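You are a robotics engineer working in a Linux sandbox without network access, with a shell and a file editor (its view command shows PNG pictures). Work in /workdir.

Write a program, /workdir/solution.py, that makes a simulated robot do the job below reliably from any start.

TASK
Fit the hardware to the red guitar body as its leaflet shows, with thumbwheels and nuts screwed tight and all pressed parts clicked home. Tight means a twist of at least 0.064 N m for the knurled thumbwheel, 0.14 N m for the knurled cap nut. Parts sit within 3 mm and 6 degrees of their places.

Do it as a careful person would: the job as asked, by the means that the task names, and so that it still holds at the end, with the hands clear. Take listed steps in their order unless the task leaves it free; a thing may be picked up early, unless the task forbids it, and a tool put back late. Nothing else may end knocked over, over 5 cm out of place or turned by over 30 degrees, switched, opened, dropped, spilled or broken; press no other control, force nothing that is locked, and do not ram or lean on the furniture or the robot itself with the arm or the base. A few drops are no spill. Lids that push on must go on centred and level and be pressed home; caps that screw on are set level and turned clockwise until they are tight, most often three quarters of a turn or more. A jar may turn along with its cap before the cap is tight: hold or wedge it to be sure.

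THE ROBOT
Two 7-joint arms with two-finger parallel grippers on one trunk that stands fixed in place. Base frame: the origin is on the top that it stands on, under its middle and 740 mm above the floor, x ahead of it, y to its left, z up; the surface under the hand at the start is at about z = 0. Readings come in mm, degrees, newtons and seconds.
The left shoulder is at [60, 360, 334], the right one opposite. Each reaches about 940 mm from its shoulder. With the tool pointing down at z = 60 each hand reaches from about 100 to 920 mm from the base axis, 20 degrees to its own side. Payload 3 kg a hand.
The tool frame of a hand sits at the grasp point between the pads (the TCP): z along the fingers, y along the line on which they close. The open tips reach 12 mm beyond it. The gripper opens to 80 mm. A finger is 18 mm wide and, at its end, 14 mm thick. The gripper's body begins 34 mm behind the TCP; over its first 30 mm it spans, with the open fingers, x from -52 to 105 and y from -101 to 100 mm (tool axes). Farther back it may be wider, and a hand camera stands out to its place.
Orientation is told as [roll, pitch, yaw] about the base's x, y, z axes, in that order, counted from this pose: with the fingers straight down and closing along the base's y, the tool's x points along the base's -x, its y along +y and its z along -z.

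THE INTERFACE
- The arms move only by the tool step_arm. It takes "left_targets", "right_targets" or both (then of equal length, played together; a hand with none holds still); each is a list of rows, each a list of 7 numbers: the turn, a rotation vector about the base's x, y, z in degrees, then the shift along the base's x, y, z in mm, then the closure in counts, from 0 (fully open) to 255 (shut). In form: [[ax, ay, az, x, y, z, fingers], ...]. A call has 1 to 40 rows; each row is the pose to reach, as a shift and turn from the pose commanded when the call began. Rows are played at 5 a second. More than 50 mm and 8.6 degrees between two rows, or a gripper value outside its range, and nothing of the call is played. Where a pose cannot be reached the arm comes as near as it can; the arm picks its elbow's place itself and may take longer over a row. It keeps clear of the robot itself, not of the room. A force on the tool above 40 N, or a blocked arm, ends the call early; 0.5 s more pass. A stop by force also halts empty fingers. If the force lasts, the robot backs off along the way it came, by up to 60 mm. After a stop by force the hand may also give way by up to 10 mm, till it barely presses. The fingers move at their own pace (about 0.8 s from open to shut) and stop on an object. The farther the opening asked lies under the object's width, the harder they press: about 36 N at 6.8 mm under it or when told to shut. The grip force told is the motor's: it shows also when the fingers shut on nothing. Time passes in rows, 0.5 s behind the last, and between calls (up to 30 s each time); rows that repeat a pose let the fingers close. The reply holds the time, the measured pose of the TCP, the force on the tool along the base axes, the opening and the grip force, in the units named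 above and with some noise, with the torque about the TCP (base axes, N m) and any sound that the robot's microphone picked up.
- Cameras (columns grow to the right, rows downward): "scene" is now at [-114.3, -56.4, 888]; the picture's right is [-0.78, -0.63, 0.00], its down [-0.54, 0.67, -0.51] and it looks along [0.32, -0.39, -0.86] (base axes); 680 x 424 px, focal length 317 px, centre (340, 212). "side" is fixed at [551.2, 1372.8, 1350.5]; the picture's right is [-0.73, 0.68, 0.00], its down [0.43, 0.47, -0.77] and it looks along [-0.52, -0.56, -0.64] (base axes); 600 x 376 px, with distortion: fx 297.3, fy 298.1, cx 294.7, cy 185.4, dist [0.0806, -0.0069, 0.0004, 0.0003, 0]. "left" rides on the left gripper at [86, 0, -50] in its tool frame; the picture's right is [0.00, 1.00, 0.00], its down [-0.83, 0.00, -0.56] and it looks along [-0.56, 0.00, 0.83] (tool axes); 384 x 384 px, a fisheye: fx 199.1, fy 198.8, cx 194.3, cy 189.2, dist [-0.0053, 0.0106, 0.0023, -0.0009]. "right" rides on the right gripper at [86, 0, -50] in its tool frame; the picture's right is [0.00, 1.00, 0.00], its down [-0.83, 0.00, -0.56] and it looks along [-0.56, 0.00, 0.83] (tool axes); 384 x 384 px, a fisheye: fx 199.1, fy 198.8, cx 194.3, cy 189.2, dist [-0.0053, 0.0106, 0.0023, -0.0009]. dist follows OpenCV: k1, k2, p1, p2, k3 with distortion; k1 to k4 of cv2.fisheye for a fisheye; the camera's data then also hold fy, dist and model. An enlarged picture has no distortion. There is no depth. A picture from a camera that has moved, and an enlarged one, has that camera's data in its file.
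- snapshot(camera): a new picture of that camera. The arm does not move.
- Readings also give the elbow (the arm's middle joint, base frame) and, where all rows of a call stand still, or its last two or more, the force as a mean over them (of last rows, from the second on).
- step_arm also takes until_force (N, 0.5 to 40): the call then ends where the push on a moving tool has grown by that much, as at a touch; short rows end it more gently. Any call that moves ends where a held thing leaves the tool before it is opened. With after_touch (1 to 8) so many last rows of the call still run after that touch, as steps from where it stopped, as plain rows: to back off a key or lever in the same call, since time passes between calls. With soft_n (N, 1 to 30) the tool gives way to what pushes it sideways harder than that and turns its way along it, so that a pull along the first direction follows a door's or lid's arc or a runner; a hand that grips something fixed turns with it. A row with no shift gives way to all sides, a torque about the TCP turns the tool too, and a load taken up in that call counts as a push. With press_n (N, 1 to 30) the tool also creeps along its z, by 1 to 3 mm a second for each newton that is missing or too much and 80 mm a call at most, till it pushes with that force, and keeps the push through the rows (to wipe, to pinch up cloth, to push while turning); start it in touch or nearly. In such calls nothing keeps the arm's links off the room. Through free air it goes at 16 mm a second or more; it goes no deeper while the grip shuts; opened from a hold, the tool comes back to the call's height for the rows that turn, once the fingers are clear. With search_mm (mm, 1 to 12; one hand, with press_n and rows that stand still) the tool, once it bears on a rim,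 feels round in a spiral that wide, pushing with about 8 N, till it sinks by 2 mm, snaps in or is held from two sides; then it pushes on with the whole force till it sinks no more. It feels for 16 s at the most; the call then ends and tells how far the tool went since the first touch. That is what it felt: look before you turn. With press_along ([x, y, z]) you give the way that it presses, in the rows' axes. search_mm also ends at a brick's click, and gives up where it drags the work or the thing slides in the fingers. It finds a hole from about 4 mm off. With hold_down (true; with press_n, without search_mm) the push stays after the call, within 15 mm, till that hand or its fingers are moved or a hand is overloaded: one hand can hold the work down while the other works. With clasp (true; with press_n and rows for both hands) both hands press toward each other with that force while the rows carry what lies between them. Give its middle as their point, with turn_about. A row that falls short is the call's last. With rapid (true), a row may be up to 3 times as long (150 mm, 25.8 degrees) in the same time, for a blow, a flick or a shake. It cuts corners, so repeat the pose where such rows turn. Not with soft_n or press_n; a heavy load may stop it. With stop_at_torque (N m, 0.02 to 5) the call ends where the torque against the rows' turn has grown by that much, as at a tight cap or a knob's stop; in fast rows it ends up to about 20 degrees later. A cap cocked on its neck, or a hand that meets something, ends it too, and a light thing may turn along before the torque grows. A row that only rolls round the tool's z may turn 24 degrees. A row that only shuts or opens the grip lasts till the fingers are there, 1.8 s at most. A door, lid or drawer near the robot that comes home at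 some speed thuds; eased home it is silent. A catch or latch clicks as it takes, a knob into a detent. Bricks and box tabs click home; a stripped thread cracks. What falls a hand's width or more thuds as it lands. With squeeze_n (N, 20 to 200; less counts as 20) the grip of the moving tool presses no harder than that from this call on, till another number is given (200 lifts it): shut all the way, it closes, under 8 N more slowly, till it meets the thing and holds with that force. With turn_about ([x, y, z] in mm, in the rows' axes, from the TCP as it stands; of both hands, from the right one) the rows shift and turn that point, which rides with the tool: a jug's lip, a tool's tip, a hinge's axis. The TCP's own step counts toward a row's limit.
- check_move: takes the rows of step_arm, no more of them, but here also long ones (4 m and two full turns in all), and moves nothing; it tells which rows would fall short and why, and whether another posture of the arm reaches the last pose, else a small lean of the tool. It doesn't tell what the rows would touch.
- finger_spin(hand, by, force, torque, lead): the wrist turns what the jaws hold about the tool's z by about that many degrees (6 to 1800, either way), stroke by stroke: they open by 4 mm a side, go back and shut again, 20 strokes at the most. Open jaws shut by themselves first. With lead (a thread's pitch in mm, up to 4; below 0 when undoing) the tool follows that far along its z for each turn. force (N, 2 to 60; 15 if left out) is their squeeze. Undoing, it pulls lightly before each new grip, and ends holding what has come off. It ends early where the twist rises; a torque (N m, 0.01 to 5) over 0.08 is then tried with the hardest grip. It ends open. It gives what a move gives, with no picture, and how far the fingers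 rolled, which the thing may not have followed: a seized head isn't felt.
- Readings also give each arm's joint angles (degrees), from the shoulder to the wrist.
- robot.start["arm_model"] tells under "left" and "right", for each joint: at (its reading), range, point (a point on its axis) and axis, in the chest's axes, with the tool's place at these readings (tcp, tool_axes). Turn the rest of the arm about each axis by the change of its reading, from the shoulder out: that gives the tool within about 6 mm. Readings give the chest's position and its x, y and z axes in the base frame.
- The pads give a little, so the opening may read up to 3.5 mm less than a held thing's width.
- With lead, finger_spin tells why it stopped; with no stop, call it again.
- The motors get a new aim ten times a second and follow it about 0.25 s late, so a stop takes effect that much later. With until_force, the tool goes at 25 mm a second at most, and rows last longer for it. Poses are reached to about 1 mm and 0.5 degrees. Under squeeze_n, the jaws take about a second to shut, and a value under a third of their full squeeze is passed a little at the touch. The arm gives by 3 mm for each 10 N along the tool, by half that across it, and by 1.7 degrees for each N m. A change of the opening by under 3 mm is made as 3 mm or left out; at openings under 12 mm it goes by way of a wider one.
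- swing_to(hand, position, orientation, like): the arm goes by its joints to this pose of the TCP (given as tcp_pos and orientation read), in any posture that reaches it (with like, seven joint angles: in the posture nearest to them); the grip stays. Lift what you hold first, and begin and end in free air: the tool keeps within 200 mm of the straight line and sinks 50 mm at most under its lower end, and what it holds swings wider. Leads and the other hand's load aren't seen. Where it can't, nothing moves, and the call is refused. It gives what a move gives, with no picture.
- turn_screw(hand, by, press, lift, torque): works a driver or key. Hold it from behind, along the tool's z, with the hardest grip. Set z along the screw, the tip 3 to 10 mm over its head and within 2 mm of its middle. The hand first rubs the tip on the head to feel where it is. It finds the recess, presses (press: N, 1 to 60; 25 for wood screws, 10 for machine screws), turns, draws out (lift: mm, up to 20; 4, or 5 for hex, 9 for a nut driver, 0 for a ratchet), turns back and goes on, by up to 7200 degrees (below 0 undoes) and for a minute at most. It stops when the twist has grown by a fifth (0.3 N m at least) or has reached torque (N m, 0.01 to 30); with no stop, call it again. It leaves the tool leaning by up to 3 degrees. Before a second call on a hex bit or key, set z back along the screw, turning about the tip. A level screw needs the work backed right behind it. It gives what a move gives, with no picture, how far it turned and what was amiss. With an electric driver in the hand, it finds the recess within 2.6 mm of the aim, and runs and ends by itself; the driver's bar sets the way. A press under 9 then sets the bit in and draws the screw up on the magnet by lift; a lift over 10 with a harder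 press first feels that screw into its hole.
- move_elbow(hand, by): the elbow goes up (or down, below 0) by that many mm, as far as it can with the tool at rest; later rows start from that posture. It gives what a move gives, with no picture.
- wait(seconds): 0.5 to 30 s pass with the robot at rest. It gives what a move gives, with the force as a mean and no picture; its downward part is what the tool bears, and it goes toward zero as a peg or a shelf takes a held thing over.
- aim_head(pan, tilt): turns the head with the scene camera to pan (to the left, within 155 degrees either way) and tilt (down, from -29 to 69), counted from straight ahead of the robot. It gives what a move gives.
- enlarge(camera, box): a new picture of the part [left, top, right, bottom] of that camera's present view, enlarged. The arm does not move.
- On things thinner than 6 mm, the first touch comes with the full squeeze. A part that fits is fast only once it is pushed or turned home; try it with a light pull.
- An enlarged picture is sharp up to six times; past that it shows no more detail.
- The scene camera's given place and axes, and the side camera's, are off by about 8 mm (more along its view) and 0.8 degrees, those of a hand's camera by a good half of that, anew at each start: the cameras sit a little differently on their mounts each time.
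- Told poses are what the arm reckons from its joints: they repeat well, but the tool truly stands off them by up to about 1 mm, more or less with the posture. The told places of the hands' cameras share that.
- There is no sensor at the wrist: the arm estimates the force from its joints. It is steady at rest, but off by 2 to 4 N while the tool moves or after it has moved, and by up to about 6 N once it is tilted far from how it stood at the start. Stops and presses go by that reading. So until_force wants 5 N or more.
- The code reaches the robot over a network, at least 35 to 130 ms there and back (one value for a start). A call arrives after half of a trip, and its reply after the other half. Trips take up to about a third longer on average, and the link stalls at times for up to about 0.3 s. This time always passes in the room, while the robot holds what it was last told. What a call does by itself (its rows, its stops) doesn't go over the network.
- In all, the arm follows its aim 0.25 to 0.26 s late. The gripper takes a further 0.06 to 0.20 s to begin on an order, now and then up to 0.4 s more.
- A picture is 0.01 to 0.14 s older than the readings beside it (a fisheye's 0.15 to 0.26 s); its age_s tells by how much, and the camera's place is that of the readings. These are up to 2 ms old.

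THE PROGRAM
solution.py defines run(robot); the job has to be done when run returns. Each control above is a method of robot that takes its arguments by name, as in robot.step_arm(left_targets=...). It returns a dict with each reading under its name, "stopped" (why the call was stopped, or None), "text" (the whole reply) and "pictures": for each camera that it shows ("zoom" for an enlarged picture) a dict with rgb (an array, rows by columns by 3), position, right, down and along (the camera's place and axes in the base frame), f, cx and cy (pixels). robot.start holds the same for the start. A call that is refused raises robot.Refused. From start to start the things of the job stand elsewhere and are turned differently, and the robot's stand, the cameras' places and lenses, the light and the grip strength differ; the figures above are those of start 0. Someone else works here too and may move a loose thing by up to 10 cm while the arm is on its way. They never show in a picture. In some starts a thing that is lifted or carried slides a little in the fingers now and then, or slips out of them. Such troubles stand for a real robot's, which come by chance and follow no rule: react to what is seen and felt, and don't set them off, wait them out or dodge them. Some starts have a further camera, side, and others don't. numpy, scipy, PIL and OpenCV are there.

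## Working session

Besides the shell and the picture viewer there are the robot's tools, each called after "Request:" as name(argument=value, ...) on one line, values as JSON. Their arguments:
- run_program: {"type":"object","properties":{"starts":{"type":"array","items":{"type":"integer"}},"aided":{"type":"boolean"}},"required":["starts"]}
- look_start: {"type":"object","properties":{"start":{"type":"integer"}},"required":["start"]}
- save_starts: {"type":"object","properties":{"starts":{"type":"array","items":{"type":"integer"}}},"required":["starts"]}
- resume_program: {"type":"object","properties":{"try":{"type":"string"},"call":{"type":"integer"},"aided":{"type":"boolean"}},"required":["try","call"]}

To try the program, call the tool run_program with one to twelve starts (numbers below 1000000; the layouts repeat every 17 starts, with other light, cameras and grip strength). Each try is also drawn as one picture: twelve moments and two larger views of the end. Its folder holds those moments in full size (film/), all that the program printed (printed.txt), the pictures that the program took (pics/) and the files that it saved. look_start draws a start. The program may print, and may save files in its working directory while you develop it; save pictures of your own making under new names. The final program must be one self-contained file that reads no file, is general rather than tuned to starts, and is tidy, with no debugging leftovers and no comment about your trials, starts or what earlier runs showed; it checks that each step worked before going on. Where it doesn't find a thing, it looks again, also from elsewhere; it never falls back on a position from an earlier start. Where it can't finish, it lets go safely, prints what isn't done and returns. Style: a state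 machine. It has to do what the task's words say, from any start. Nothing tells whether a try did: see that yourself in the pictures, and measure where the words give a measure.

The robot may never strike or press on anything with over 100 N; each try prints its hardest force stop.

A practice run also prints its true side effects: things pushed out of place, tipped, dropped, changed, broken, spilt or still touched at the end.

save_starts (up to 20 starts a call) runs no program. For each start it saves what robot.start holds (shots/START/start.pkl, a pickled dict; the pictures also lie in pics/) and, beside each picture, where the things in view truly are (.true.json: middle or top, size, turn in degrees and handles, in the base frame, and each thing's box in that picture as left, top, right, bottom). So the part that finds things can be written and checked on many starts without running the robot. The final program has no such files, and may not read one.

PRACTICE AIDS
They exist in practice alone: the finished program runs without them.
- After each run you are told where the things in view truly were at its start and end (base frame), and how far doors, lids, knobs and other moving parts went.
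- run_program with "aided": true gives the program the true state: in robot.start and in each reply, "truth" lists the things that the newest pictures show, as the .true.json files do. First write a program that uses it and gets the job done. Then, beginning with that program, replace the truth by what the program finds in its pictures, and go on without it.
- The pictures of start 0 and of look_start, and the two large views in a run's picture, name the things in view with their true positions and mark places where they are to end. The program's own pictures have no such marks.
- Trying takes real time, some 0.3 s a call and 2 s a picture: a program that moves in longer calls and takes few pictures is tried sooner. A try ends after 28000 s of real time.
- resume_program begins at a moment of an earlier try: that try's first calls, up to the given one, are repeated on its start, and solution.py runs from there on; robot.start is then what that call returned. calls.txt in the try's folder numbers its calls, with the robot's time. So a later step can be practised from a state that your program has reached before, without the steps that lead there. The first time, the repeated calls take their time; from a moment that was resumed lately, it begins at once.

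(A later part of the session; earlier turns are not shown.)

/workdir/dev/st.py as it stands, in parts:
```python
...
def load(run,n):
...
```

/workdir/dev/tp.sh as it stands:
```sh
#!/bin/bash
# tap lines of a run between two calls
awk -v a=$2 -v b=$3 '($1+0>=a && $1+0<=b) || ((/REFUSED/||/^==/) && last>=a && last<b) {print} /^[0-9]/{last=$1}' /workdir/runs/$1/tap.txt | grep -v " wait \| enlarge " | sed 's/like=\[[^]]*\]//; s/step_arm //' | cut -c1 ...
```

```bash
cd /workdir && dev/tp.sh 037_start208 1360 1425 210 | grep -v "wait\|enlarge" | head -70
```

```text
1361 2438s right=1x[-0.0, 0.2, -0.2, -0.5, 0.3, 0.2, 255.0] -> [255.3, -382.8, 83.1] F[-0.5, 1.0, 1.0] gap47.7 q[-128, -23, 111, 159, -138, -28, 31] 
1365 2441s right=1x[0.0, 0.2, -0.0, 0.3, -0.4, -8.5, 255.0] -> [255.4, -383.8, 75.1] F[0.0, 0.9, 2.0] gap47.7 q[-132, -24, 115, 159, -135, -28, 28] 
1367 2442s right=1x[-0.1, -0.2, 0.2, 0.3, 0.4, -0.3, 255.0] -> [255.8, -382.8, 74.8] F[0.7, 0.5, 1.8] gap47.7 q[-131, -24, 115, 159, -135, -28, 28] 
1369 2444s right=1x[-0.1, -0.2, 0.2, -0.2, -0.4, -0.3, 255.0] -> [255.7, -384.3, 74.8] F[0.6, 0.8, 1.2] gap47.7 q[-131, -24, 114, 159, -136, -27, 28] 
1371 2446s right=1x[0.2, 0.2, 0.2, -0.1, 1.1, -0.2, 255.0] -> [255.7, -382.8, 74.7] F[0.4, 0.1, 1.0] gap47.7 q[-131, -24, 115, 159, -135, -28, 28] 
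1372 2448s right=4x[-0.1, -0.2, -0.3, -0.1, -0.4, -5.7, 255.0] until_force=9 -> [255.7, -383.5, 69.4] F[-0.9, -0.3, 4.4] gap47.7 q[-133, -24, 116, 159, -134, -26, 27] 
== RELEASE
1374 2450s right=1x[0, 0, 0, 0, 0, 0, 89] -> [255.6, -383.2, 68.7] F[-0.7, 1.5, 2.7] gap51.6 q[-133, -25, 116, 159, -134, -26, 26] 
== PRESS
1375 2451s right=4x[0.0, 0.0, 0.0, 0.0, 0.0, 56.1, 89.0] -> [255.9, -383.0, 124.9] F[-1.2, 1.0, -0.3] gap51.7 q[-111, -16, 98, 157, -155, -33, 51] 
1376 2452s right=1x[0, 0, 0, 0, 0, 0, 19] -> [255.8, -383.0, 124.8] F[-0.8, 1.2, 0.1] gap73.7 q[-111, -16, 98, 157, -155, -33, 51] 
1377 2454s swing_to  -> [383.9, -341.5, 145.6] F[-2.0, 0.6, 0.4] gap73.7 q[-94, -26, 95, 144, -150, -28, 18] 
1378 2456s swing_to  -> [280.5, -366.4, 115.6] F[0.6, 0.9, 0.3] gap73.7 q[-100, -10, 89, 159, -153, -24, -36] 
1380 2458s right=2x[-0.2, -0.0, 0.1, -15.8, -0.3, -36.4, 19.0] -> [264.8, -366.9, 79.7] F[0.4, 2.8, 1.6] gap73.7 q[-125, -11, 111, 163, -141, -16, -53] 
1382 2460s right=1x[0.6, -0.0, 0.1, 0.1, -0.2, -0.6, 19.0] -> [264.8, -366.8, 78.7] F[0.1, 2.9, 0.8] gap73.7 q[-128, -11, 113, 164, -139, -16, -56] 
1384 2463s right=9x[-0.1, -0.0, 0.1, 0.2, 0.0, -12.5, 19.0] until_force=9 -> [265.3, -367.3, 72.4] F[0.8, 2.6, 2.8] gap73.6 q[-134, -12, 117, 164, -135, -15, -61] stopped in row 7: the force on the tool changed
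1385 2465s right=8x[0, 0, 0, 0, 0, 0, 19] press_n=14 -> [266.2, -367.5, 72.4] F[1.5, 0.5, 9.8] gap73.5 q[-134, -12, 117, 164, -135, -15, -61] 
1386 2466s right=8x[0, 0, 0, 0, 0, 0, 19] press_n=22 -> [267.4, -367.6, 72.5] F[-1.3, 2.4, 0.3] gap73.7 q[-133, -12, 116, 164, -135, -15, -61] stopped in row 3: the force on the tool passed its limit at 41 N (t
1387 2467s right=8x[0, 0, 0, 0, 0, 0, 19] press_n=30 -> [267.1, -367.8, 72.2] F[0.5, 1.7, 1.2] gap73.6 q[-134, -12, 117, 164, -134, -15, -61] stopped in row 3: the force on the tool passed its limit at 44 N (th
== CHECK
1389 2470s right=3x[0.0, 0.0, 0.0, 0.0, 0.0, 35.0, 19.0] -> [267.2, -367.7, 106.8] F[-1.0, 2.1, -0.2] gap73.7 q[-100, -10, 88, 162, -152, -21, -38] 
1390 2471s right=1x[0, 0, 0, 0, 0, 0, 32] -> [267.1, -367.7, 106.8] F[-1.1, 2.0, -0.6] gap69.7 q[-100, -10, 88, 161, -152, -21, -38] 
1394 2474s right=1x[0.0, 0.0, 0.0, 0.0, 0.0, 9.2, 32.0] -> [267.2, -367.5, 116.3] F[-0.5, 1.3, 0.0] gap69.7 q[-90, -12, 78, 162, -150, -24, -41] 
== PRESS
1395 2475s right=1x[0, 0, 0, 0, 0, 0, 19] -> [267.2, -367.5, 116.3] F[-0.6, 1.1, 0.3] gap73.7 q[-90, -12, 78, 162, -150, -23, -41] 
1396 2476s swing_to  -> [281.8, -366.5, 116.3] F[-1.6, 1.3, -0.2] gap73.7 q[-100, -11, 89, 159, -153, -24, -36] 
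1398 2478s right=2x[-0.0, 0.0, 0.2, -15.9, -0.2, -37.1, 19.0] -> [265.4, -367.0, 79.2] F[-0.6, 1.4, 1.0] gap73.7 q[-127, -12, 112, 163, -140, -16, -54] 
1400 2480s right=1x[0.2, -0.1, -0.0, 0.4, 0.2, -0.2, 19.0] -> [266.2, -366.6, 78.3] F[-1.4, 0.1, 1.0] gap73.7 q[-129, -11, 113, 164, -139, -16, -56] 
1402 2482s right=1x[-0.2, 0.2, -0.0, -0.3, -0.1, 0.6, 19.0] -> [266.0, -366.2, 79.8] F[-0.2, 0.2, 0.7] gap73.7 q[-127, -12, 112, 163, -140, -16, -54] 
1404 2484s right=1x[0.2, -0.1, -0.0, -0.4, -0.5, -0.6, 19.0] -> [265.7, -367.3, 78.4] F[0.0, 0.5, 0.6] gap73.7 q[-128, -12, 112, 163, -139, -16, -55] 
1405 2485s right=9x[0.2, -0.1, -0.0, 0.1, 0.6, -12.3, 19.0] until_force=9 -> [266.0, -367.4, 72.1] F[-0.1, 0.0, 4.1] gap73.7 q[-134, -11, 117, 164, -135, -14, -61] stopped in row 7: the force on the tool change
1406 2488s right=8x[0, 0, 0, 0, 0, 0, 19] press_n=14 -> [266.0, -367.4, 72.1] F[0.7, -0.4, 11.1] gap73.7 q[-134, -11, 117, 164, -135, -14, -61] 
1407 2490s right=8x[0, 0, 0, 0, 0, 0, 19] press_n=22 -> [266.3, -367.2, 72.1] F[0.4, -4.2, 27.4] gap73.5 q[-134, -11, 117, 164, -135, -14, -62] 
1408 2491s right=8x[0, 0, 0, 0, 0, 0, 19] press_n=30 -> [267.1, -367.7, 72.4] F[0.4, 0.3, 5.4] gap73.6 q[-134, -12, 117, 164, -134, -15, -62] stopped in row 2: the force on the tool passed its limit at 40 N (th
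== CHECK
1410 2493s right=3x[0.0, 0.0, 0.0, 0.0, 0.0, 35.0, 19.0] -> [267.1, -367.4, 106.5] F[-0.6, 0.7, -0.8] gap73.7 q[-100, -10, 87, 162, -150, -21, -41] 
1411 2494s right=1x[0, 0, 0, 0, 0, 0, 32] -> [267.1, -367.4, 106.4] F[-0.5, 0.6, -0.7] gap69.7 q[-100, -10, 87, 162, -150, -21, -41] 
1415 2497s right=1x[0.0, 0.0, 0.0, 0.0, 0.0, 9.6, 32.0] -> [267.3, -366.7, 117.2] F[-0.5, 0.7, -1.4] gap69.7 q[-89, -11, 77, 162, -152, -23, -39] 
== PRESS
1416 2498s right=1x[0, 0, 0, 0, 0, 0, 19] -> [267.3, -366.7, 117.0] F[-0.6, 0.7, -1.0] gap73.7 q[-89, -11, 77, 162, -152, -23, -39] 
1417 2499s swing_to  -> [281.4, -367.1, 115.9] F[-1.9, 0.3, 0.5] gap73.7 q[-99, -11, 88, 159, -151, -24, -39] 
1419 2501s right=2x[-0.0, 0.1, 0.1, -15.5, 0.3, -36.8, 19.0] -> [265.5, -366.8, 79.0] F[-0.8, 1.4, 2.3] gap73.7 q[-126, -12, 111, 164, -139, -16, -56] 
1421 2504s right=9x[0.1, 0.0, 0.0, 0.2, -0.1, -13.2, 19.0] until_force=9 -> [266.0, -366.3, 72.2] F[-1.6, 1.1, 3.2] gap73.6 q[-132, -12, 116, 164, -134, -15, -62] stopped in row 7: the force on the tool changed
1422 2507s right=8x[0, 0, 0, 0, 0, 0, 19] press_n=14 -> [266.3, -366.2, 72.2] F[-3.0, 1.4, 9.9] gap73.5 q[-133, -12, 116, 164, -134, -15, -62] 
1423 2509s right=8x[0, 0, 0, 0, 0, 0, 19] press_n=22 -> [266.3, -366.2, 72.2] F[-3.3, 1.8, 17.9] gap73.5 q[-133, -12, 116, 164, -134, -15, -62] 
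1424 2510s right=8x[0, 0, 0, 0, 0, 0, 19] press_n=30 -> [266.5, -366.3, 72.2] F[-0.1, 1.2, 3.9] gap73.6 q[-132, -12, 116, 164, -133, -15, -62] stopped in row 3: the force on the tool passed its limit at 42 N (t
```

```bash
cd /workdir && cat dev/tap.py; cat dev/ed.py; python3 - <<'EOF'
import json,glob
f=sorted(glob.glob('/workdir/shots/3/pics/*.true.json'))[0]
d=json.load(open(f)); print(type(d)); print(json.dumps(d if isinstance(d,list) else d,indent=0)[:900])
EOF
```

```text
# wraps the robot: logs calls, keeps every picture with the truth beside it
import pickle,time,re,numpy as np
def short(v):
    if isinstance(v,list) and v and isinstance(v[0],list): return '%dx%s'%(len(v),np.round(v[-1],1).tolist())
    return str(np.round(v,1).tolist()) if isinstance(v,(list,float)) else str(v)
class Tap:
    def __init__(s,robot,keep=True):
        s.r=robot; s.start=robot.start; s.Refused=robot.Refused; s.log=[]; s.tag=''; s.last=robot.start; s.f=open('tap.txt','w',buffering=1); s.n=0; s.keep=keep
    def __getattr__(s,name):
        f=getattr(s.r,name)
        def call(**k):
            a=' '.join('%s=%s'%(x.replace('_targets',''),short(y)) for x,y in k.items() if x not in('position','orientation','hand'))
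            side=k.get('hand') or k.get('camera') or ('left' if 'left_targets' in k else 'right')
            try: r=f(**k)
            except s.r.Refused as e: s.f.write('   REFUSED %s %s: %s\n'%(name,a,e)); raise
            s.n+=1
            if 'clock' in r and 'right_tcp_pos' in r:
                s.last=r; txt=' / '.join(l for l in r['text'].split('\n') if not re.match(r'(left|right)[_ ]|chest|clock|head pan|stops so far',l))
                s.f.write('%d %.0fs %s %s -> %s F%s gap%s q%s %s\n'%(s.n,r['clock'],name,a,r[side+'_tcp_pos'],r[side+'_ft_force'],r[side+'_finger_gap'],np.round(r[side+'_joint angles']).astype(int).tolist(),re.sub(r'; the commanded.*| \((right|left) hand\)','',txt)[:240]))
            else: s.f.write('%d %s %s %s\n'%(s.n,name,a,r['text'][:300].replace('\n',' / ') if name=='check_move' else ''))
            if name in('enlarge','snapshot') and s.keep:
                s.log.append(dict(tag=s.tag,side=k['camera'],pic=list(r['pictures'].values())[0],truth=r.get('truth'),st={a:b for a,b in s.last.items() if a not in('pictures','arm_model','truth')}))
            return r
        return call
    def save(s,**extra): pickle.dump(dict(log=s.log,**extra),open('D.pkl','wb'))
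def sub(p,old,new):
    p='/workdir/src/'+p if '/' not in p else p
    s=open(p).read(); assert s.count(old)==1,(p,old,s.count(old)); open(p,'w').write(s.replace(old,new))
def between(p,a,b,new):
    p='/workdir/src/'+p if '/' not in p else p
    s=open(p).read(); i=s.index(a); j=s.index(b,i) if b else len(s); open(p,'w').write(s[:i]+new+s[j:])
<class 'dict'>
{
"time_s": 0.0,
"things": [
{
"name": "gold pickup",
"centre": [
246.0,
20.0,
10.0
],
"size": [
38.0,
70.0,
20.0
],
"yaw": -166.0,
"tilt": 0,
"foot_top_z": [
0.0,
21.0
],
"box": [
229,
-38,
277,
-16
]
},
{
"name": "black pickup",
"centre": [
201.0,
-203.0,
10.0
],
"size": [
38.0,
70.0,
20.0
],
"yaw": -35.0,
"tilt": 0,
"foot_top_z": [
0.0,
21.0
]
},
{
"name": "preamp battery",
"centre": [
184.0,
-397.0,
9.0
],
"size": [
48.0,
26.0,
17.0
],
"yaw": -84.0,
"tilt": 0,
"foot_top_z": [
0.0,
17.0
]
},
{
"name": "guitar bridge",
"centre": [
266.0,
-704.0,
8.0
],
"size": [
15.0,
88.0,
15.0
],
"yaw": -83.0,
"tilt": 0,
"foot_top_z": [
0.0,
15.0
]
},
{
"name": "gold tailpiece",
"centre": [
156.0,
-602.0,
7.0
],
"size": [
19.0,
102.0,
13.0
],
"yaw": -12.0,
"tilt": 0,
"foot_top_z": [
0.0,
13.0
]
},
{
"name": "cream pickup ring",
"centre": [
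363.0,
16.0,
18.0
],
"size": [
48.0,
92.0,
7.0
],
"yaw": -77.
```

```bash
cd /workdir && cat src/45_search.py; cat src/40_view.py
```

```text
# ---------------------------------------------------------------------------------- finding parts

# Plain shapes match more easily by chance; glare dulls the edges of the gold pickup.
LEAST_SCORE = {TAILPIECE: 0.7, THUMBWHEEL: 0.7, CAP_NUT: 0.62, PICKGUARD: 0.8, RING: 0.65, GOLD_PICKUP: 0.37}


def least_score(kind):
    return LEAST_SCORE.get(kind, 0.45)


def colour_miss(tints, colour):
    """How far tints are from a colour; 1 is as far as the light usually takes it. Glare bleaches gold."""
    miss = np.linalg.norm((tints - np.float32(colour)) / np.float32((0.45, 0.1, 0.15)), axis=-1)
    return np.minimum(miss, 1.2 + 0.4 * colour_miss(tints, GLARE)) if colour is GOLD else miss


def draw_plan(views, grid):
    """The bench from above, in two channels of edges and three of tints. Steep views count most."""
    total, cell = np.zeros((*grid.shape[:2], 6), np.float32), grid[1, 0, 0] - grid[0, 0, 0]
    for view in views:
        cells = 8 * np.argwhere(view.shows(grid[::8, ::8]))
        if len(cells):
            window = tuple(slice(max(low - 8, 0), high + 9) for low, high in zip(cells.min(0), cells.max(0)))
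            pixels, blur = view.project(grid[window]), max(0.1, 0.5 * cell * view.f / view.eye[2] - 0.6)
            share = pick(cv2.erode(view.open, np.ones((3, 3))), pixels) * unit(view.eye - grid[window])[..., 2:] ** 8
            edges = edge_field(pick(cv2.GaussianBlur(view.tones, (0, 0), blur), pixels), 1.5)
            total[window] += share * np.dstack([edges, pick(view.tints, pixels), np.ones_like(share)])
    return total[..., :5] / (total[..., 5:] + 0.01)


def plan_cell(kind):
    return 1.5 if not kind.upright.symmetry else 2 if kind.body.width < 20 else 3


@cache
def stencils(kind, cell):
    """For each turn of a part, the directions of its main edges and the places of its colour in a plan."""
    points, tangents = kind.main_edges
    half, made = int(np.hypot(kind.body.length, kind.body.width) / 2 / cell) + 4, []
    for yaw in np.arange(0, kind.symmetry or 1, 70 * cell / kind.radius):
        edge, inner = (np.round(carry(pose(yaw=yaw), spots) / cell).astype(int) + half for spots in (points, kind.probes))
        x, y, _ = carry(pose(yaw=yaw), tangents).T
        stencil = np.zeros((2 * half + 1, 2 * half + 1, 3), np.float32)
        np.add.at(stencil[..., :2], (edge[:, 0], edge[:, 1]), np.c_[x * x - y * y, -2 * x * y] / len(x))
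        np.add.at(stencil[..., 2], (inner[:, 0], inner[:, 1]), 0.5 / len(inner))
        made.append((yaw, stencil))
    return made


def likely_poses(kind, cell, grid, plan, free, count):
    """The poses, seen from above, at which a plan suits a part best."""
    layers = np.dstack([plan[..., :2], np.exp(-colour_miss(plan[..., 2:], kind.colour) ** 2 / 4)])
    layers = cv2.copyMakeBorder(layers, *[len(stencils(kind, cell)[0][1]) // 2] * 4, cv2.BORDER_CONSTANT)
    best, yaws = np.zeros(free.shape, np.float32), np.zeros(free.shape)
    for yaw, stencil in stencils(kind, cell):
        match = cv2.matchTemplate(layers, stencil, cv2.TM_CCORR) * free
        yaws[match > best], best = yaw, np.maximum(match, best)
    peaks = np.argwhere((best > 0.25) & (best == cv2.dilate(best, np.ones((9, 9)))))
    peaks = sorted(map(tuple, peaks), key=lambda peak: -best[peak])[:count]
    return [pose(*grid[peak][:2], yaw=yaws[peak]) for peak in peaks]


def colour_penalty(views, kind, T):
    """What a part's score loses if it has the wrong colour in every view."""
    misses = []
    for view in views:
        spots = carry(T, kind.probes[~kind.shape.hides(kind.probes, carry(inverse(T), view.eye))])
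        if len(spots) > 4 and view.shows(spots).sum() > 4:
            misses.append(colour_miss(np.median(view.sample(view.tints, spots)[view.shows(spots)], 0), kind.colour))
    return 0.2 * max(0, min(misses, default=9) - 0.9) ** 2


def examine(views, kind, T):
    """Refines a part's pose on the views that show it best, and scores it."""
    worth = [view.shows(carry(T, kind.probes)).mean() * unit(view.eye - T[:3, 3])[2] for view in views]
    views = [views[k] for k in np.argsort(worth)[:-4:-1] if worth[k] > 0.35]
    if colour_penalty(views, kind, T) > 1.5:
        return Part(kind, T)
    steps, floor, stereo = np.arange(-3, 3.1), T[2, 3], len(views) > 1
    perches = np.array([0, THUMBWHEEL.height] if kind in (SWITCH, JACK) and stereo else [0])   # a flange can hide a wheel
    turns = steps[::2] * 30 / kind.radius if kind.symmetry else [0]
    T = best_pose(views, kind.shape, T @ offsets(x=steps, y=steps, z=perches, yaw=turns))
    T = fit_shape(views, kind.shape, T, T, (1.5, 1.5, 0.5 * stereo, 0, 0, 2 * bool(kind.symmetry)), (1.5, 1.5))
    score = np.sort([agreement(view, kind.shape, T) for view in views])[-2:].mean() - colour_penalty(views, kind, T)
    T[2, 3] = min(floor + perches, key=lambda z: abs(z - T[2, 3]))
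    return Part(kind, T, score)


def find_parts(views, room, centre, half, wanted, floors=(), leniency=0.0):
    """Sightings in a rectangle of the bench, where such parts are laid out or else at the heights `floors`."""
    bench_views = [view.without(room.guitar_outline) for view in views]
    plans, found = {}, []
    for kind, count in wanted.items():
        for floor in floors or [kind.rest]:
            showing = views if floor > OFF_THE_BENCH else bench_views
            cell, z = plan_cell(kind), 4 * round((floor + np.median(kind.main_edges[0][:, 2]) + 1) / 4)
            if (cell, z) not in plans:
                grid = ground_grid(centre, half, cell, z)
                plans[cell, z] = grid, draw_plan(showing, grid), room.is_free(grid, floor)
            found += [examine(showing, kind, raised(T, floor))
                      for T in likely_poses(kind, cell, *plans[cell, z], 2 * count + 2)]
    return [part for part in found if part.score > least_score(part.kind) - leniency]


def fit_freely(views, coarse, form, T, random):
    """The pose near T, at any height and tilt, that suits close views best. The first view is from above."""
    middle = T @ pose(z=form.height / 2)
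    ray, best = carry(inverse(middle), views[0].eye), np.zeros((1, 6))
    for narrowing, count in ((1, 1201), (0.5, 401), (0.35, 401), (0.2, 401)):
        spread = narrowing * np.array([1.2, 1.2, 6, 12, 12, 2 + 60 / form.radius])
        values = np.resize(best, (count, 6)) + spread * random.normal(size=(count, 6))
        values[::3, 3:5], values[count // 2] = best[0, 3:5], best[0]
        moves = np.tile(np.eye(4), (count, 1, 1))
        moves[:, :3, :3] = Rotation.from_rotvec(values[:, 3:], degrees=True).as_matrix()
        moves[:, :3, 3] = values[:, :3] * (1, 1, 0) + values[:, 2:3] * unit(ray)
        poses = middle @ moves @ inverse(middle) @ T
        order = np.argsort(-evidence(coarse, form.shape, poses))
        best = values[order[:12]]
    return fit_shape(views, form.shape, poses[order[0]], middle, (2, 2, 2, 5, 5, 5), (2, 1.2, 0.7, 0.7))


def study(views, room, part, random):
    """A sighting that tells how a part lies, from close views: in which form, or how it leans on something."""
    kind, floor = part.kind.upright, part.pose[2, 3]
    views = views if floor > OFF_THE_BENCH else [view.without(room.guitar_outline) for view in views]
    coarse, starts = [view.shrunk(max(1, view.scale(part.pose[:3, 3]) / 0.9)) for view in views], [(part.kind, part.pose)]
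    for form in kind.forms:
        grid = ground_grid(part.pose[:2, 3], kind.radius + 35, plan_cell(form), floor + np.median(form.main_edges[0][:, 2]))
        near = np.linalg.norm(grid[..., :2] - part.pose[:2, 3], axis=-1) < 20
        starts += [(form, raised(T, floor) @ pose(yaw=yaw)) for yaw in (0, 180)[:1 + (form.symmetry == 360)]
                   for T in likely_poses(form, plan_cell(form), grid, draw_plan(views[:1], grid), near, 1)]
    fits = [(form, fit_freely(views, coarse, form, T, random)) for form, T in starts]
    form, T = max(fits, key=lambda fit: evidence(views, fit[0].shape, fit[1][None])[0])
    score = np.sort([agreement(view, form.shape, T) for view in views])[-2:].mean() - colour_penalty(views, form, T)
    form, T = form_of(kind, T @ form.lie)
    T[2, 3] = next((z for z in (0, kind.rest, GUITAR_TOP) if abs(z - T[2, 3]) < 2.5), max(T[2, 3], 0))
    return Part(form, T, score, sighted=True)


def overlap(a, b):
    """Whether two sightings claim the same spot."""
    def inside(a, b):
        return (b.kind.body.distance(carry(inverse(b.pose) @ a.pose, a.kind.probes)) < 0).mean()
    return max(inside(a, b), inside(b, a)) > 0.15


def merit(sighting, known):
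    """By how much a sighting of a lost part is better than it needs to be; it loses where other things are known to be."""
    doubts = [0]
    for other in known:
        below, above = sorted((sighting, other), key=lambda part: part.pose[2, 3])
        rise = above.pose[2, 3] - below.pose[2, 3]
        if other.kind.upright is sighting.kind.upright and apart(other.pose, sighting.pose) < 8 + 0.6 * rise:
            return -np.inf
        doubts.append(0.25 * (overlap(sighting, other) and rise < below.kind.height - 4))
    return sighting.score - least_score(sighting.kind) - max(doubts)


def sift(sightings, wanted, known):
    """The surest sightings that can all be true beside the known parts."""
    parts = []
    for part in sorted(sightings, key=lambda part: -part.score):
        if (sum(other.kind.upright is part.kind.upright for other in parts) < wanted[part.kind.upright]
                and not any(overlap(part, other) for other in parts + known)):
            parts.append(part)
    return parts


def find_clutter(views, room, centre, half):
    """The outlines of what else stands on the bench. A stand ends just under the parts that rest on it."""
    grid = ground_grid(centre, half, 1.5, 12)
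    tints = cv2.GaussianBlur(draw_plan([view.without(room.guitar_outline) for view in views], grid)[..., 2:], (0, 0), 1.5)
    free = room.is_free(grid, 0, foot_radius=150) & (room.distance(grid + 60 * UP) > 45) & (grid[..., 0] > 0)
    for part in room.parts:
        if not part.kind.rest:
            free &= part.kind.body.distance(carry(inverse(part.pose), grid)) > 4
    free = cv2.erode(free.astype(np.uint8), np.ones((7, 7)))
    things = cv2.morphologyEx(free * ((tints[..., 1] > 0.14) | (tints[..., 2] < -0.2)), cv2.MORPH_OPEN, np.ones((13, 13)))
    outlines = []
    for contour in cv2.findContours(things, cv2.RETR_EXTERNAL, cv2.CHAIN_APPROX_SIMPLE)[0]:
        columns, rows = cv2.convexHull(contour)[:, 0].T
        outline = grid[rows, columns, :2]
        rests = [part.kind.rest - 4.5 for part in room.parts if encloses(outline, part.pose)]
        outlines.append(at_height(outline, min(rests, default=30)))
    return outlines


# ---------------------------------------------------------------------------------- seeing

CAMERA = np.array([[0, -0.8269, -0.5623, 86.2], [1, 0, 0, 0], [0, -0.5623, 0.8269, -50.85], [0, 0, 0, 1]])


class View:
    """An undistorted picture of a hand camera. `error` holds that camera's mounting error and tilt."""

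    def __init__(self, picture, error, gap):
        self.rgb, self.f = picture["rgb"], picture["f"]
        self.centre = np.array([picture["cx"], picture["cy"]])
        self.told = np.eye(4)
        self.told[:3] = np.transpose([picture[key] for key in ("right", "down", "along", "position")])
        self.told[:3, :3] = Rotation.from_matrix(self.told[:3, :3]).as_matrix()
        self.correct(error)
        self.open = np.ones(self.rgb.shape[:2], np.uint8)
        for low, high in hand_boxes(gap)[np.r_[:2, -6:0]]:
            skin = carry(self.tool, box_skin(low - 0.7, high + 0.7, 30))
            ahead = skin[(skin - self.eye) @ self.camera[:3, 2] > 5]
            cv2.fillConvexPoly(self.open, cv2.convexHull(np.round(self.project(ahead)).astype(np.int32)), 0)
        self.open[:3] = self.open[-3:] = self.open[:, :3] = self.open[:, -3:] = 0

    def correct(self, error):
        level = self.told.copy()
        level[:3, :3] = twist((0, 0, 0, *error[6:]))[:3, :3] @ level[:3, :3]
        self.camera, self.tool = level @ twist(error[:6]), level @ inverse(CAMERA)
        self.eye = self.camera[:3, 3]

    def project(self, points):
        local = (points - self.eye) @ self.camera[:3, :3]
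        return self.f * local[..., :2] / np.maximum(local[..., 2:], 1e-3) + self.centre

    def shows(self, points):
        """Whether points lie in the picture, and not behind the camera's own hand."""
        return self.sample(self.open, points)[..., 0] > 0

    def without(self, outline):
        """The view without what lies behind an outline."""
        view = copy.copy(self)
        view.open = cv2.fillPoly(self.open.copy(), [np.round(self.project(outline).clip(-1e4, 1e4)).astype(np.int32)], 0)
        return view

    def shrunk(self, factor):
        """The view with fewer pixels, in which edges are wider."""
        view = copy.copy(self)
        view.f, view.centre = self.f / factor, (self.centre + 0.5) / factor - 0.5
        tones, view.open = (cv2.resize(image, None, fx=1 / factor, fy=1 / factor, interpolation=cv2.INTER_AREA)
                            for image in (self.tones, self.open))
        view.grain = edge_field(cv2.GaussianBlur(tones, (0, 0), 1.0), 2.5)
        return view

    def scale(self, point):
        """Pixels for each mm at a point."""
        return self.f / np.linalg.norm(point - self.eye)

    @cached_property
    def tones(self):
        """The picture on a scale on which equal contrasts are equal steps, in light and in shadow."""
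        return cv2.GaussianBlur(np.log(self.rgb.astype(np.float32) + 12), (0, 0), 1.0)

    @cached_property
    def grain(self):
        return edge_field(self.tones, 2.5)

    @cached_property
    def tints(self):
        """The picture's colours as they differ from those of the green mat near by."""
        tints = self.tones @ np.float32([[1 / 3, 1, 0], [1 / 3, -1, 1], [1 / 3, 0, -1]])
        mat = np.float32((tints[..., 1:2] < -0.025) & (tints[..., 2:] > 0.05)) * self.open[..., None]
        small = cv2.resize(np.dstack([tints * mat, mat]), None, fx=0.125, fy=0.125, interpolation=cv2.INTER_AREA)
        near = cv2.GaussianBlur(small, (0, 0), 3 * self.f / self.eye[2]) + 0.01 * small.mean((0, 1)) + 1e-9
        return tints - cv2.resize(near[..., :3] / near[..., 3:], self.open.shape[::-1])

    def slide(self, point, z):
        """Moves a point along its line of sight to the height z."""
        return self.eye + (point - self.eye) * (z - self.eye[2]) / (point[2] - self.eye[2])

    def sample(self, image, points):
        return pick(image, self.project(points))

    def find_edges(self, image, points, tangents, reach, rising=False):
        """Searches across model edges for the image's edges: their pixels, normals and strengths."""
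        pixels = self.project(points)
        along = unit(self.project(points + 0.1 * tangents) - pixels)
        across = np.c_[-along[:, 1], along[:, 0]]
        reach = max(2.5, reach * self.scale(points.mean(0)))
        steps = np.arange(-np.ceil(reach) - 1, np.ceil(reach) + 1.1, 0.5)
        lines = pixels[:, None] + steps[:, None] * across[:, None]
        profile = sum(pick(image, lines + side * along[:, None]) for side in (-1.5, 0, 1.5)) / 3
        slope, steps = profile[:, 4:] - profile[:, :-4], steps[2:-2]
        slope = slope[..., 0] if rising else np.linalg.norm(slope, axis=2)
        peaks = (slope[:, 1:-1] >= slope[:, :-2]) & (slope[:, 1:-1] > slope[:, 2:])
        best = 1 + np.argmax(peaks * slope[:, 1:-1] * np.exp(-0.5 * (steps[1:-1] / reach) ** 2), 1)
        before, peak, after = (slope[np.arange(len(best)), best + k] for k in (-1, 0, 1))
        shift = steps[best] + np.clip(0.25 * (before - after) / np.minimum(before - 2 * peak + after, -1e-6), -0.5, 0.5)
        return pixels + shift[:, None] * across, across, peak * peaks.any(1) * self.shows(points)


def pick(image, pixels):
    """The image's values at these pixels, with the channels last."""
    grid = np.clip(pixels, -10, 5000).astype(np.float32).reshape(len(pixels), -1, 2)
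    values = cv2.remap(image, grid[..., 0], grid[..., 1], cv2.INTER_LINEAR, borderMode=cv2.BORDER_REPLICATE)
    return values.reshape(*pixels.shape[:-1], -1)


def edge_field(tones, blur):
    """Two channels that hold each edge's direction as a doubled angle, with a length of about 1 on a clear edge."""
    gx, gy = (cv2.Sobel(tones, cv2.CV_32F, *order, scale=1 / 8) for order in ((1, 0), (0, 1)))
    xx, yy, xy = dot(gx, gx), dot(gy, gy), dot(gx, gy)
    energy = 0.5 * (xx + yy) + cv2.GaussianBlur(xx + yy, (0, 0), blur) * 0.7 + 0.0004
    return np.dstack([xx - yy, 2 * xy]) / energy[..., None]


def ground_grid(centre, half, cell, z):
    """A rectangle of level points round a centre; rows run along x, columns along y."""
    axes = [middle + np.arange(-reach, reach + cell / 2, cell) for middle, reach in zip(centre, np.broadcast_to(half, 2))]
    return np.stack(np.meshgrid(*axes, [z], indexing="ij"), -1)[:, :, 0]


def redness(rgb):
    """A channel in which the lacquer stands out, whatever white glare lies on it."""
    return cv2.GaussianBlur(rgb.astype(np.float32) @ np.float32([1, -2, 1]), (0, 0), 1.0)


def spot_guitar(view):
    """The guitar's rough pose from its red top with the cavities in it, or None."""
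    grid = ground_grid(view.slide(view.eye + view.camera[:3, 2], GUITAR_TOP), 520, 2, GUITAR_TOP)
    red = view.sample(redness(view.rgb) / (view.rgb.mean(2, dtype=np.float32) + 10), grid)[..., 0]
    red = (np.clip(red * 4, -1, 1) * view.shows(grid)).astype(np.float32)
    patch = ground_grid((0, 0), 240, 2, 0)
    best, found = 0.55, None
    for yaw in range(-20, 21, 2):
        body = np.zeros(patch.shape[:2], np.uint8)
        corners = carry(pose(yaw=yaw), at_height(GUITAR_OUTLINE, 0))[:, 1::-1]
        cv2.fillPoly(body, [np.round(corners / 2 + 120).astype(np.int32)], 1)
        local = carry(pose(yaw=-yaw), patch)
        top = body * np.all([cavity.distance(local) > 0 for cavity in GUITAR_CAVITIES], 0)
        template = ((2.0 * top - 1) * cv2.dilate(body, np.ones((15, 15)))).astype(np.float32)
        match = cv2.filter2D(red, -1, template, borderType=cv2.BORDER_CONSTANT) / np.abs(template).sum()
        if match.max() > best:
            best, found = match.max(), pose(*grid[np.unravel_index(match.argmax(), match.shape)], yaw=yaw)
    return found


def fit_guitar(views, cavities, guitar, error, guitar_known=False):
    """Fits a camera's error, and the guitar's pose unless it is known, to the rims of the cavities."""
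    points, normals = (np.vstack(part) for part in zip(*(cavity.outline(3) for cavity in cavities)))
    points, tangents = at_height(points, 0), at_height(normals[:, ::-1] * (-1, 1), 0)
    images = [redness(view.rgb) for view in views]
    spread = np.r_[[8] * 3, [1] * 3, 0.05, 0.05, 0.01, [0.01 if guitar_known else 100] * 3]

    def placed(values):
        for view in views:
            view.correct(values[:9])
        return guitar @ pose(*values[9:11], yaw=values[11])

    def misses(values):
        rim = carry(placed(values), points)
        return np.concatenate([dot(view.project(rim) - pixels, across)[strength > 6]
                               for view, (pixels, across, strength) in zip(views, seen)] + [values / spread])

    values = np.r_[error, 0, 0, 0]
    for reach in (10, 8, 5, 3, 1.5, 0.8, 0.8):
        T = placed(values)
        seen = [view.find_edges(image, carry(T, points), tangents @ T[:3, :3].T, reach, rising=True)
                for view, image in zip(views, images)]
        result = least_squares(misses, values, loss="cauchy", f_scale=max(0.5, reach / 2))
        values = result.x
    shown = sum(view.shows(carry(T, points)).sum() for view in views)
    return placed(values), values[:9], (np.abs(result.fun[:-12]) < 1).sum() / max(shown, 100)


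def edge_match(view, poses, points, tangents):
    """For a stack of poses: how well a picture follows a shape's edge at each point, and how much of it shows there."""
    placed = carry(poses, points)
    pixels = view.project(placed)
    step = view.project(carry(poses, points + 0.1 * tangents)) - pixels
    along = unit(step)
    doubled = np.stack([along[..., 1] ** 2 - along[..., 0] ** 2, -2 * along[..., 0] * along[..., 1]], -1)
    length = 10 * dot(step, along) / view.scale(poses[0, :3, 3])
    return dot(pick(view.grain, pixels), doubled), pick(view.open, pixels)[..., 0] * length


def agreement(view, shape, T):
    """How well the edges of a shape that should show are there: about 1 if all are clear."""
    (match,), (length,) = edge_match(view, T[None], *shape.edges(carry(inverse(T), view.eye)))
    return match[length > 0].sum() / max((length > 0).sum(), 0.3 * len(match))


def evidence(views, shape, poses):
    """For each of a stack of like poses, the length of the edges that the pictures bear out, less those that they lack."""
    middle, total = inverse(poses[len(poses) // 2]), 0
    for view in views:
        edges = shape.edges(carry(middle, view.eye))
        matches = (edge_match(view, poses[k:k + 200], *edges) for k in range(0, len(poses), 200))
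        total += np.concatenate([dot(match - 0.25, length) for match, length in matches])
    return total


def offsets(**ranges):
    """A stack of small poses: a grid over the named coordinates."""
    return np.array([pose(**dict(zip(ranges, values))) for values in itertools.product(*ranges.values())])


@cache
def surroundings(turning):
    """The poses that a thing may have come to by a small mishap."""
    steps = np.arange(-14, 14.1)
    return offsets(x=steps, y=steps, yaw=np.arange(-10, 10.1, 2) if turning else [0])


def best_pose(views, shape, poses):
    return poses[np.argmax(evidence(views, shape, poses))]


def fit_shape(views, shape, start, frame, spread, reaches=(1.2, 0.7, 0.4)):
    """Refines a shape's pose on the pictures' edges. `spread` is the expected shift and turn in the axes of `frame`."""
    spread, values = np.maximum(spread, 1e-3), np.zeros(6)

    def placed(values):
        return frame @ twist(values) @ inverse(frame) @ start

    def misses(values):
        T = placed(values)
        off = np.concatenate([dot(view.project(carry(T, points)) - pixels, across) / view.scale(T[:3, 3]) * weight
                              for view, points, pixels, across, weight in seen])
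        return np.r_[np.sign(off) * reach / 2 * np.sqrt(np.log1p((2 * off / reach) ** 2)), 0.8 * values / spread]

    for reach in reaches:
        T, seen = placed(values), []
        for view in views:
            points, tangents = shape.edges(carry(inverse(T), view.eye))
            pixels, across, strength = view.find_edges(view.tones, carry(T, points), tangents @ T[:3, :3].T, reach)
            seen.append((view, points, pixels, across, np.sqrt(np.clip(strength / 0.25 - 0.15, 0, 1))))
        values = least_squares(misses, values, x_scale=spread, max_nfev=12).x
    return placed(values)
```

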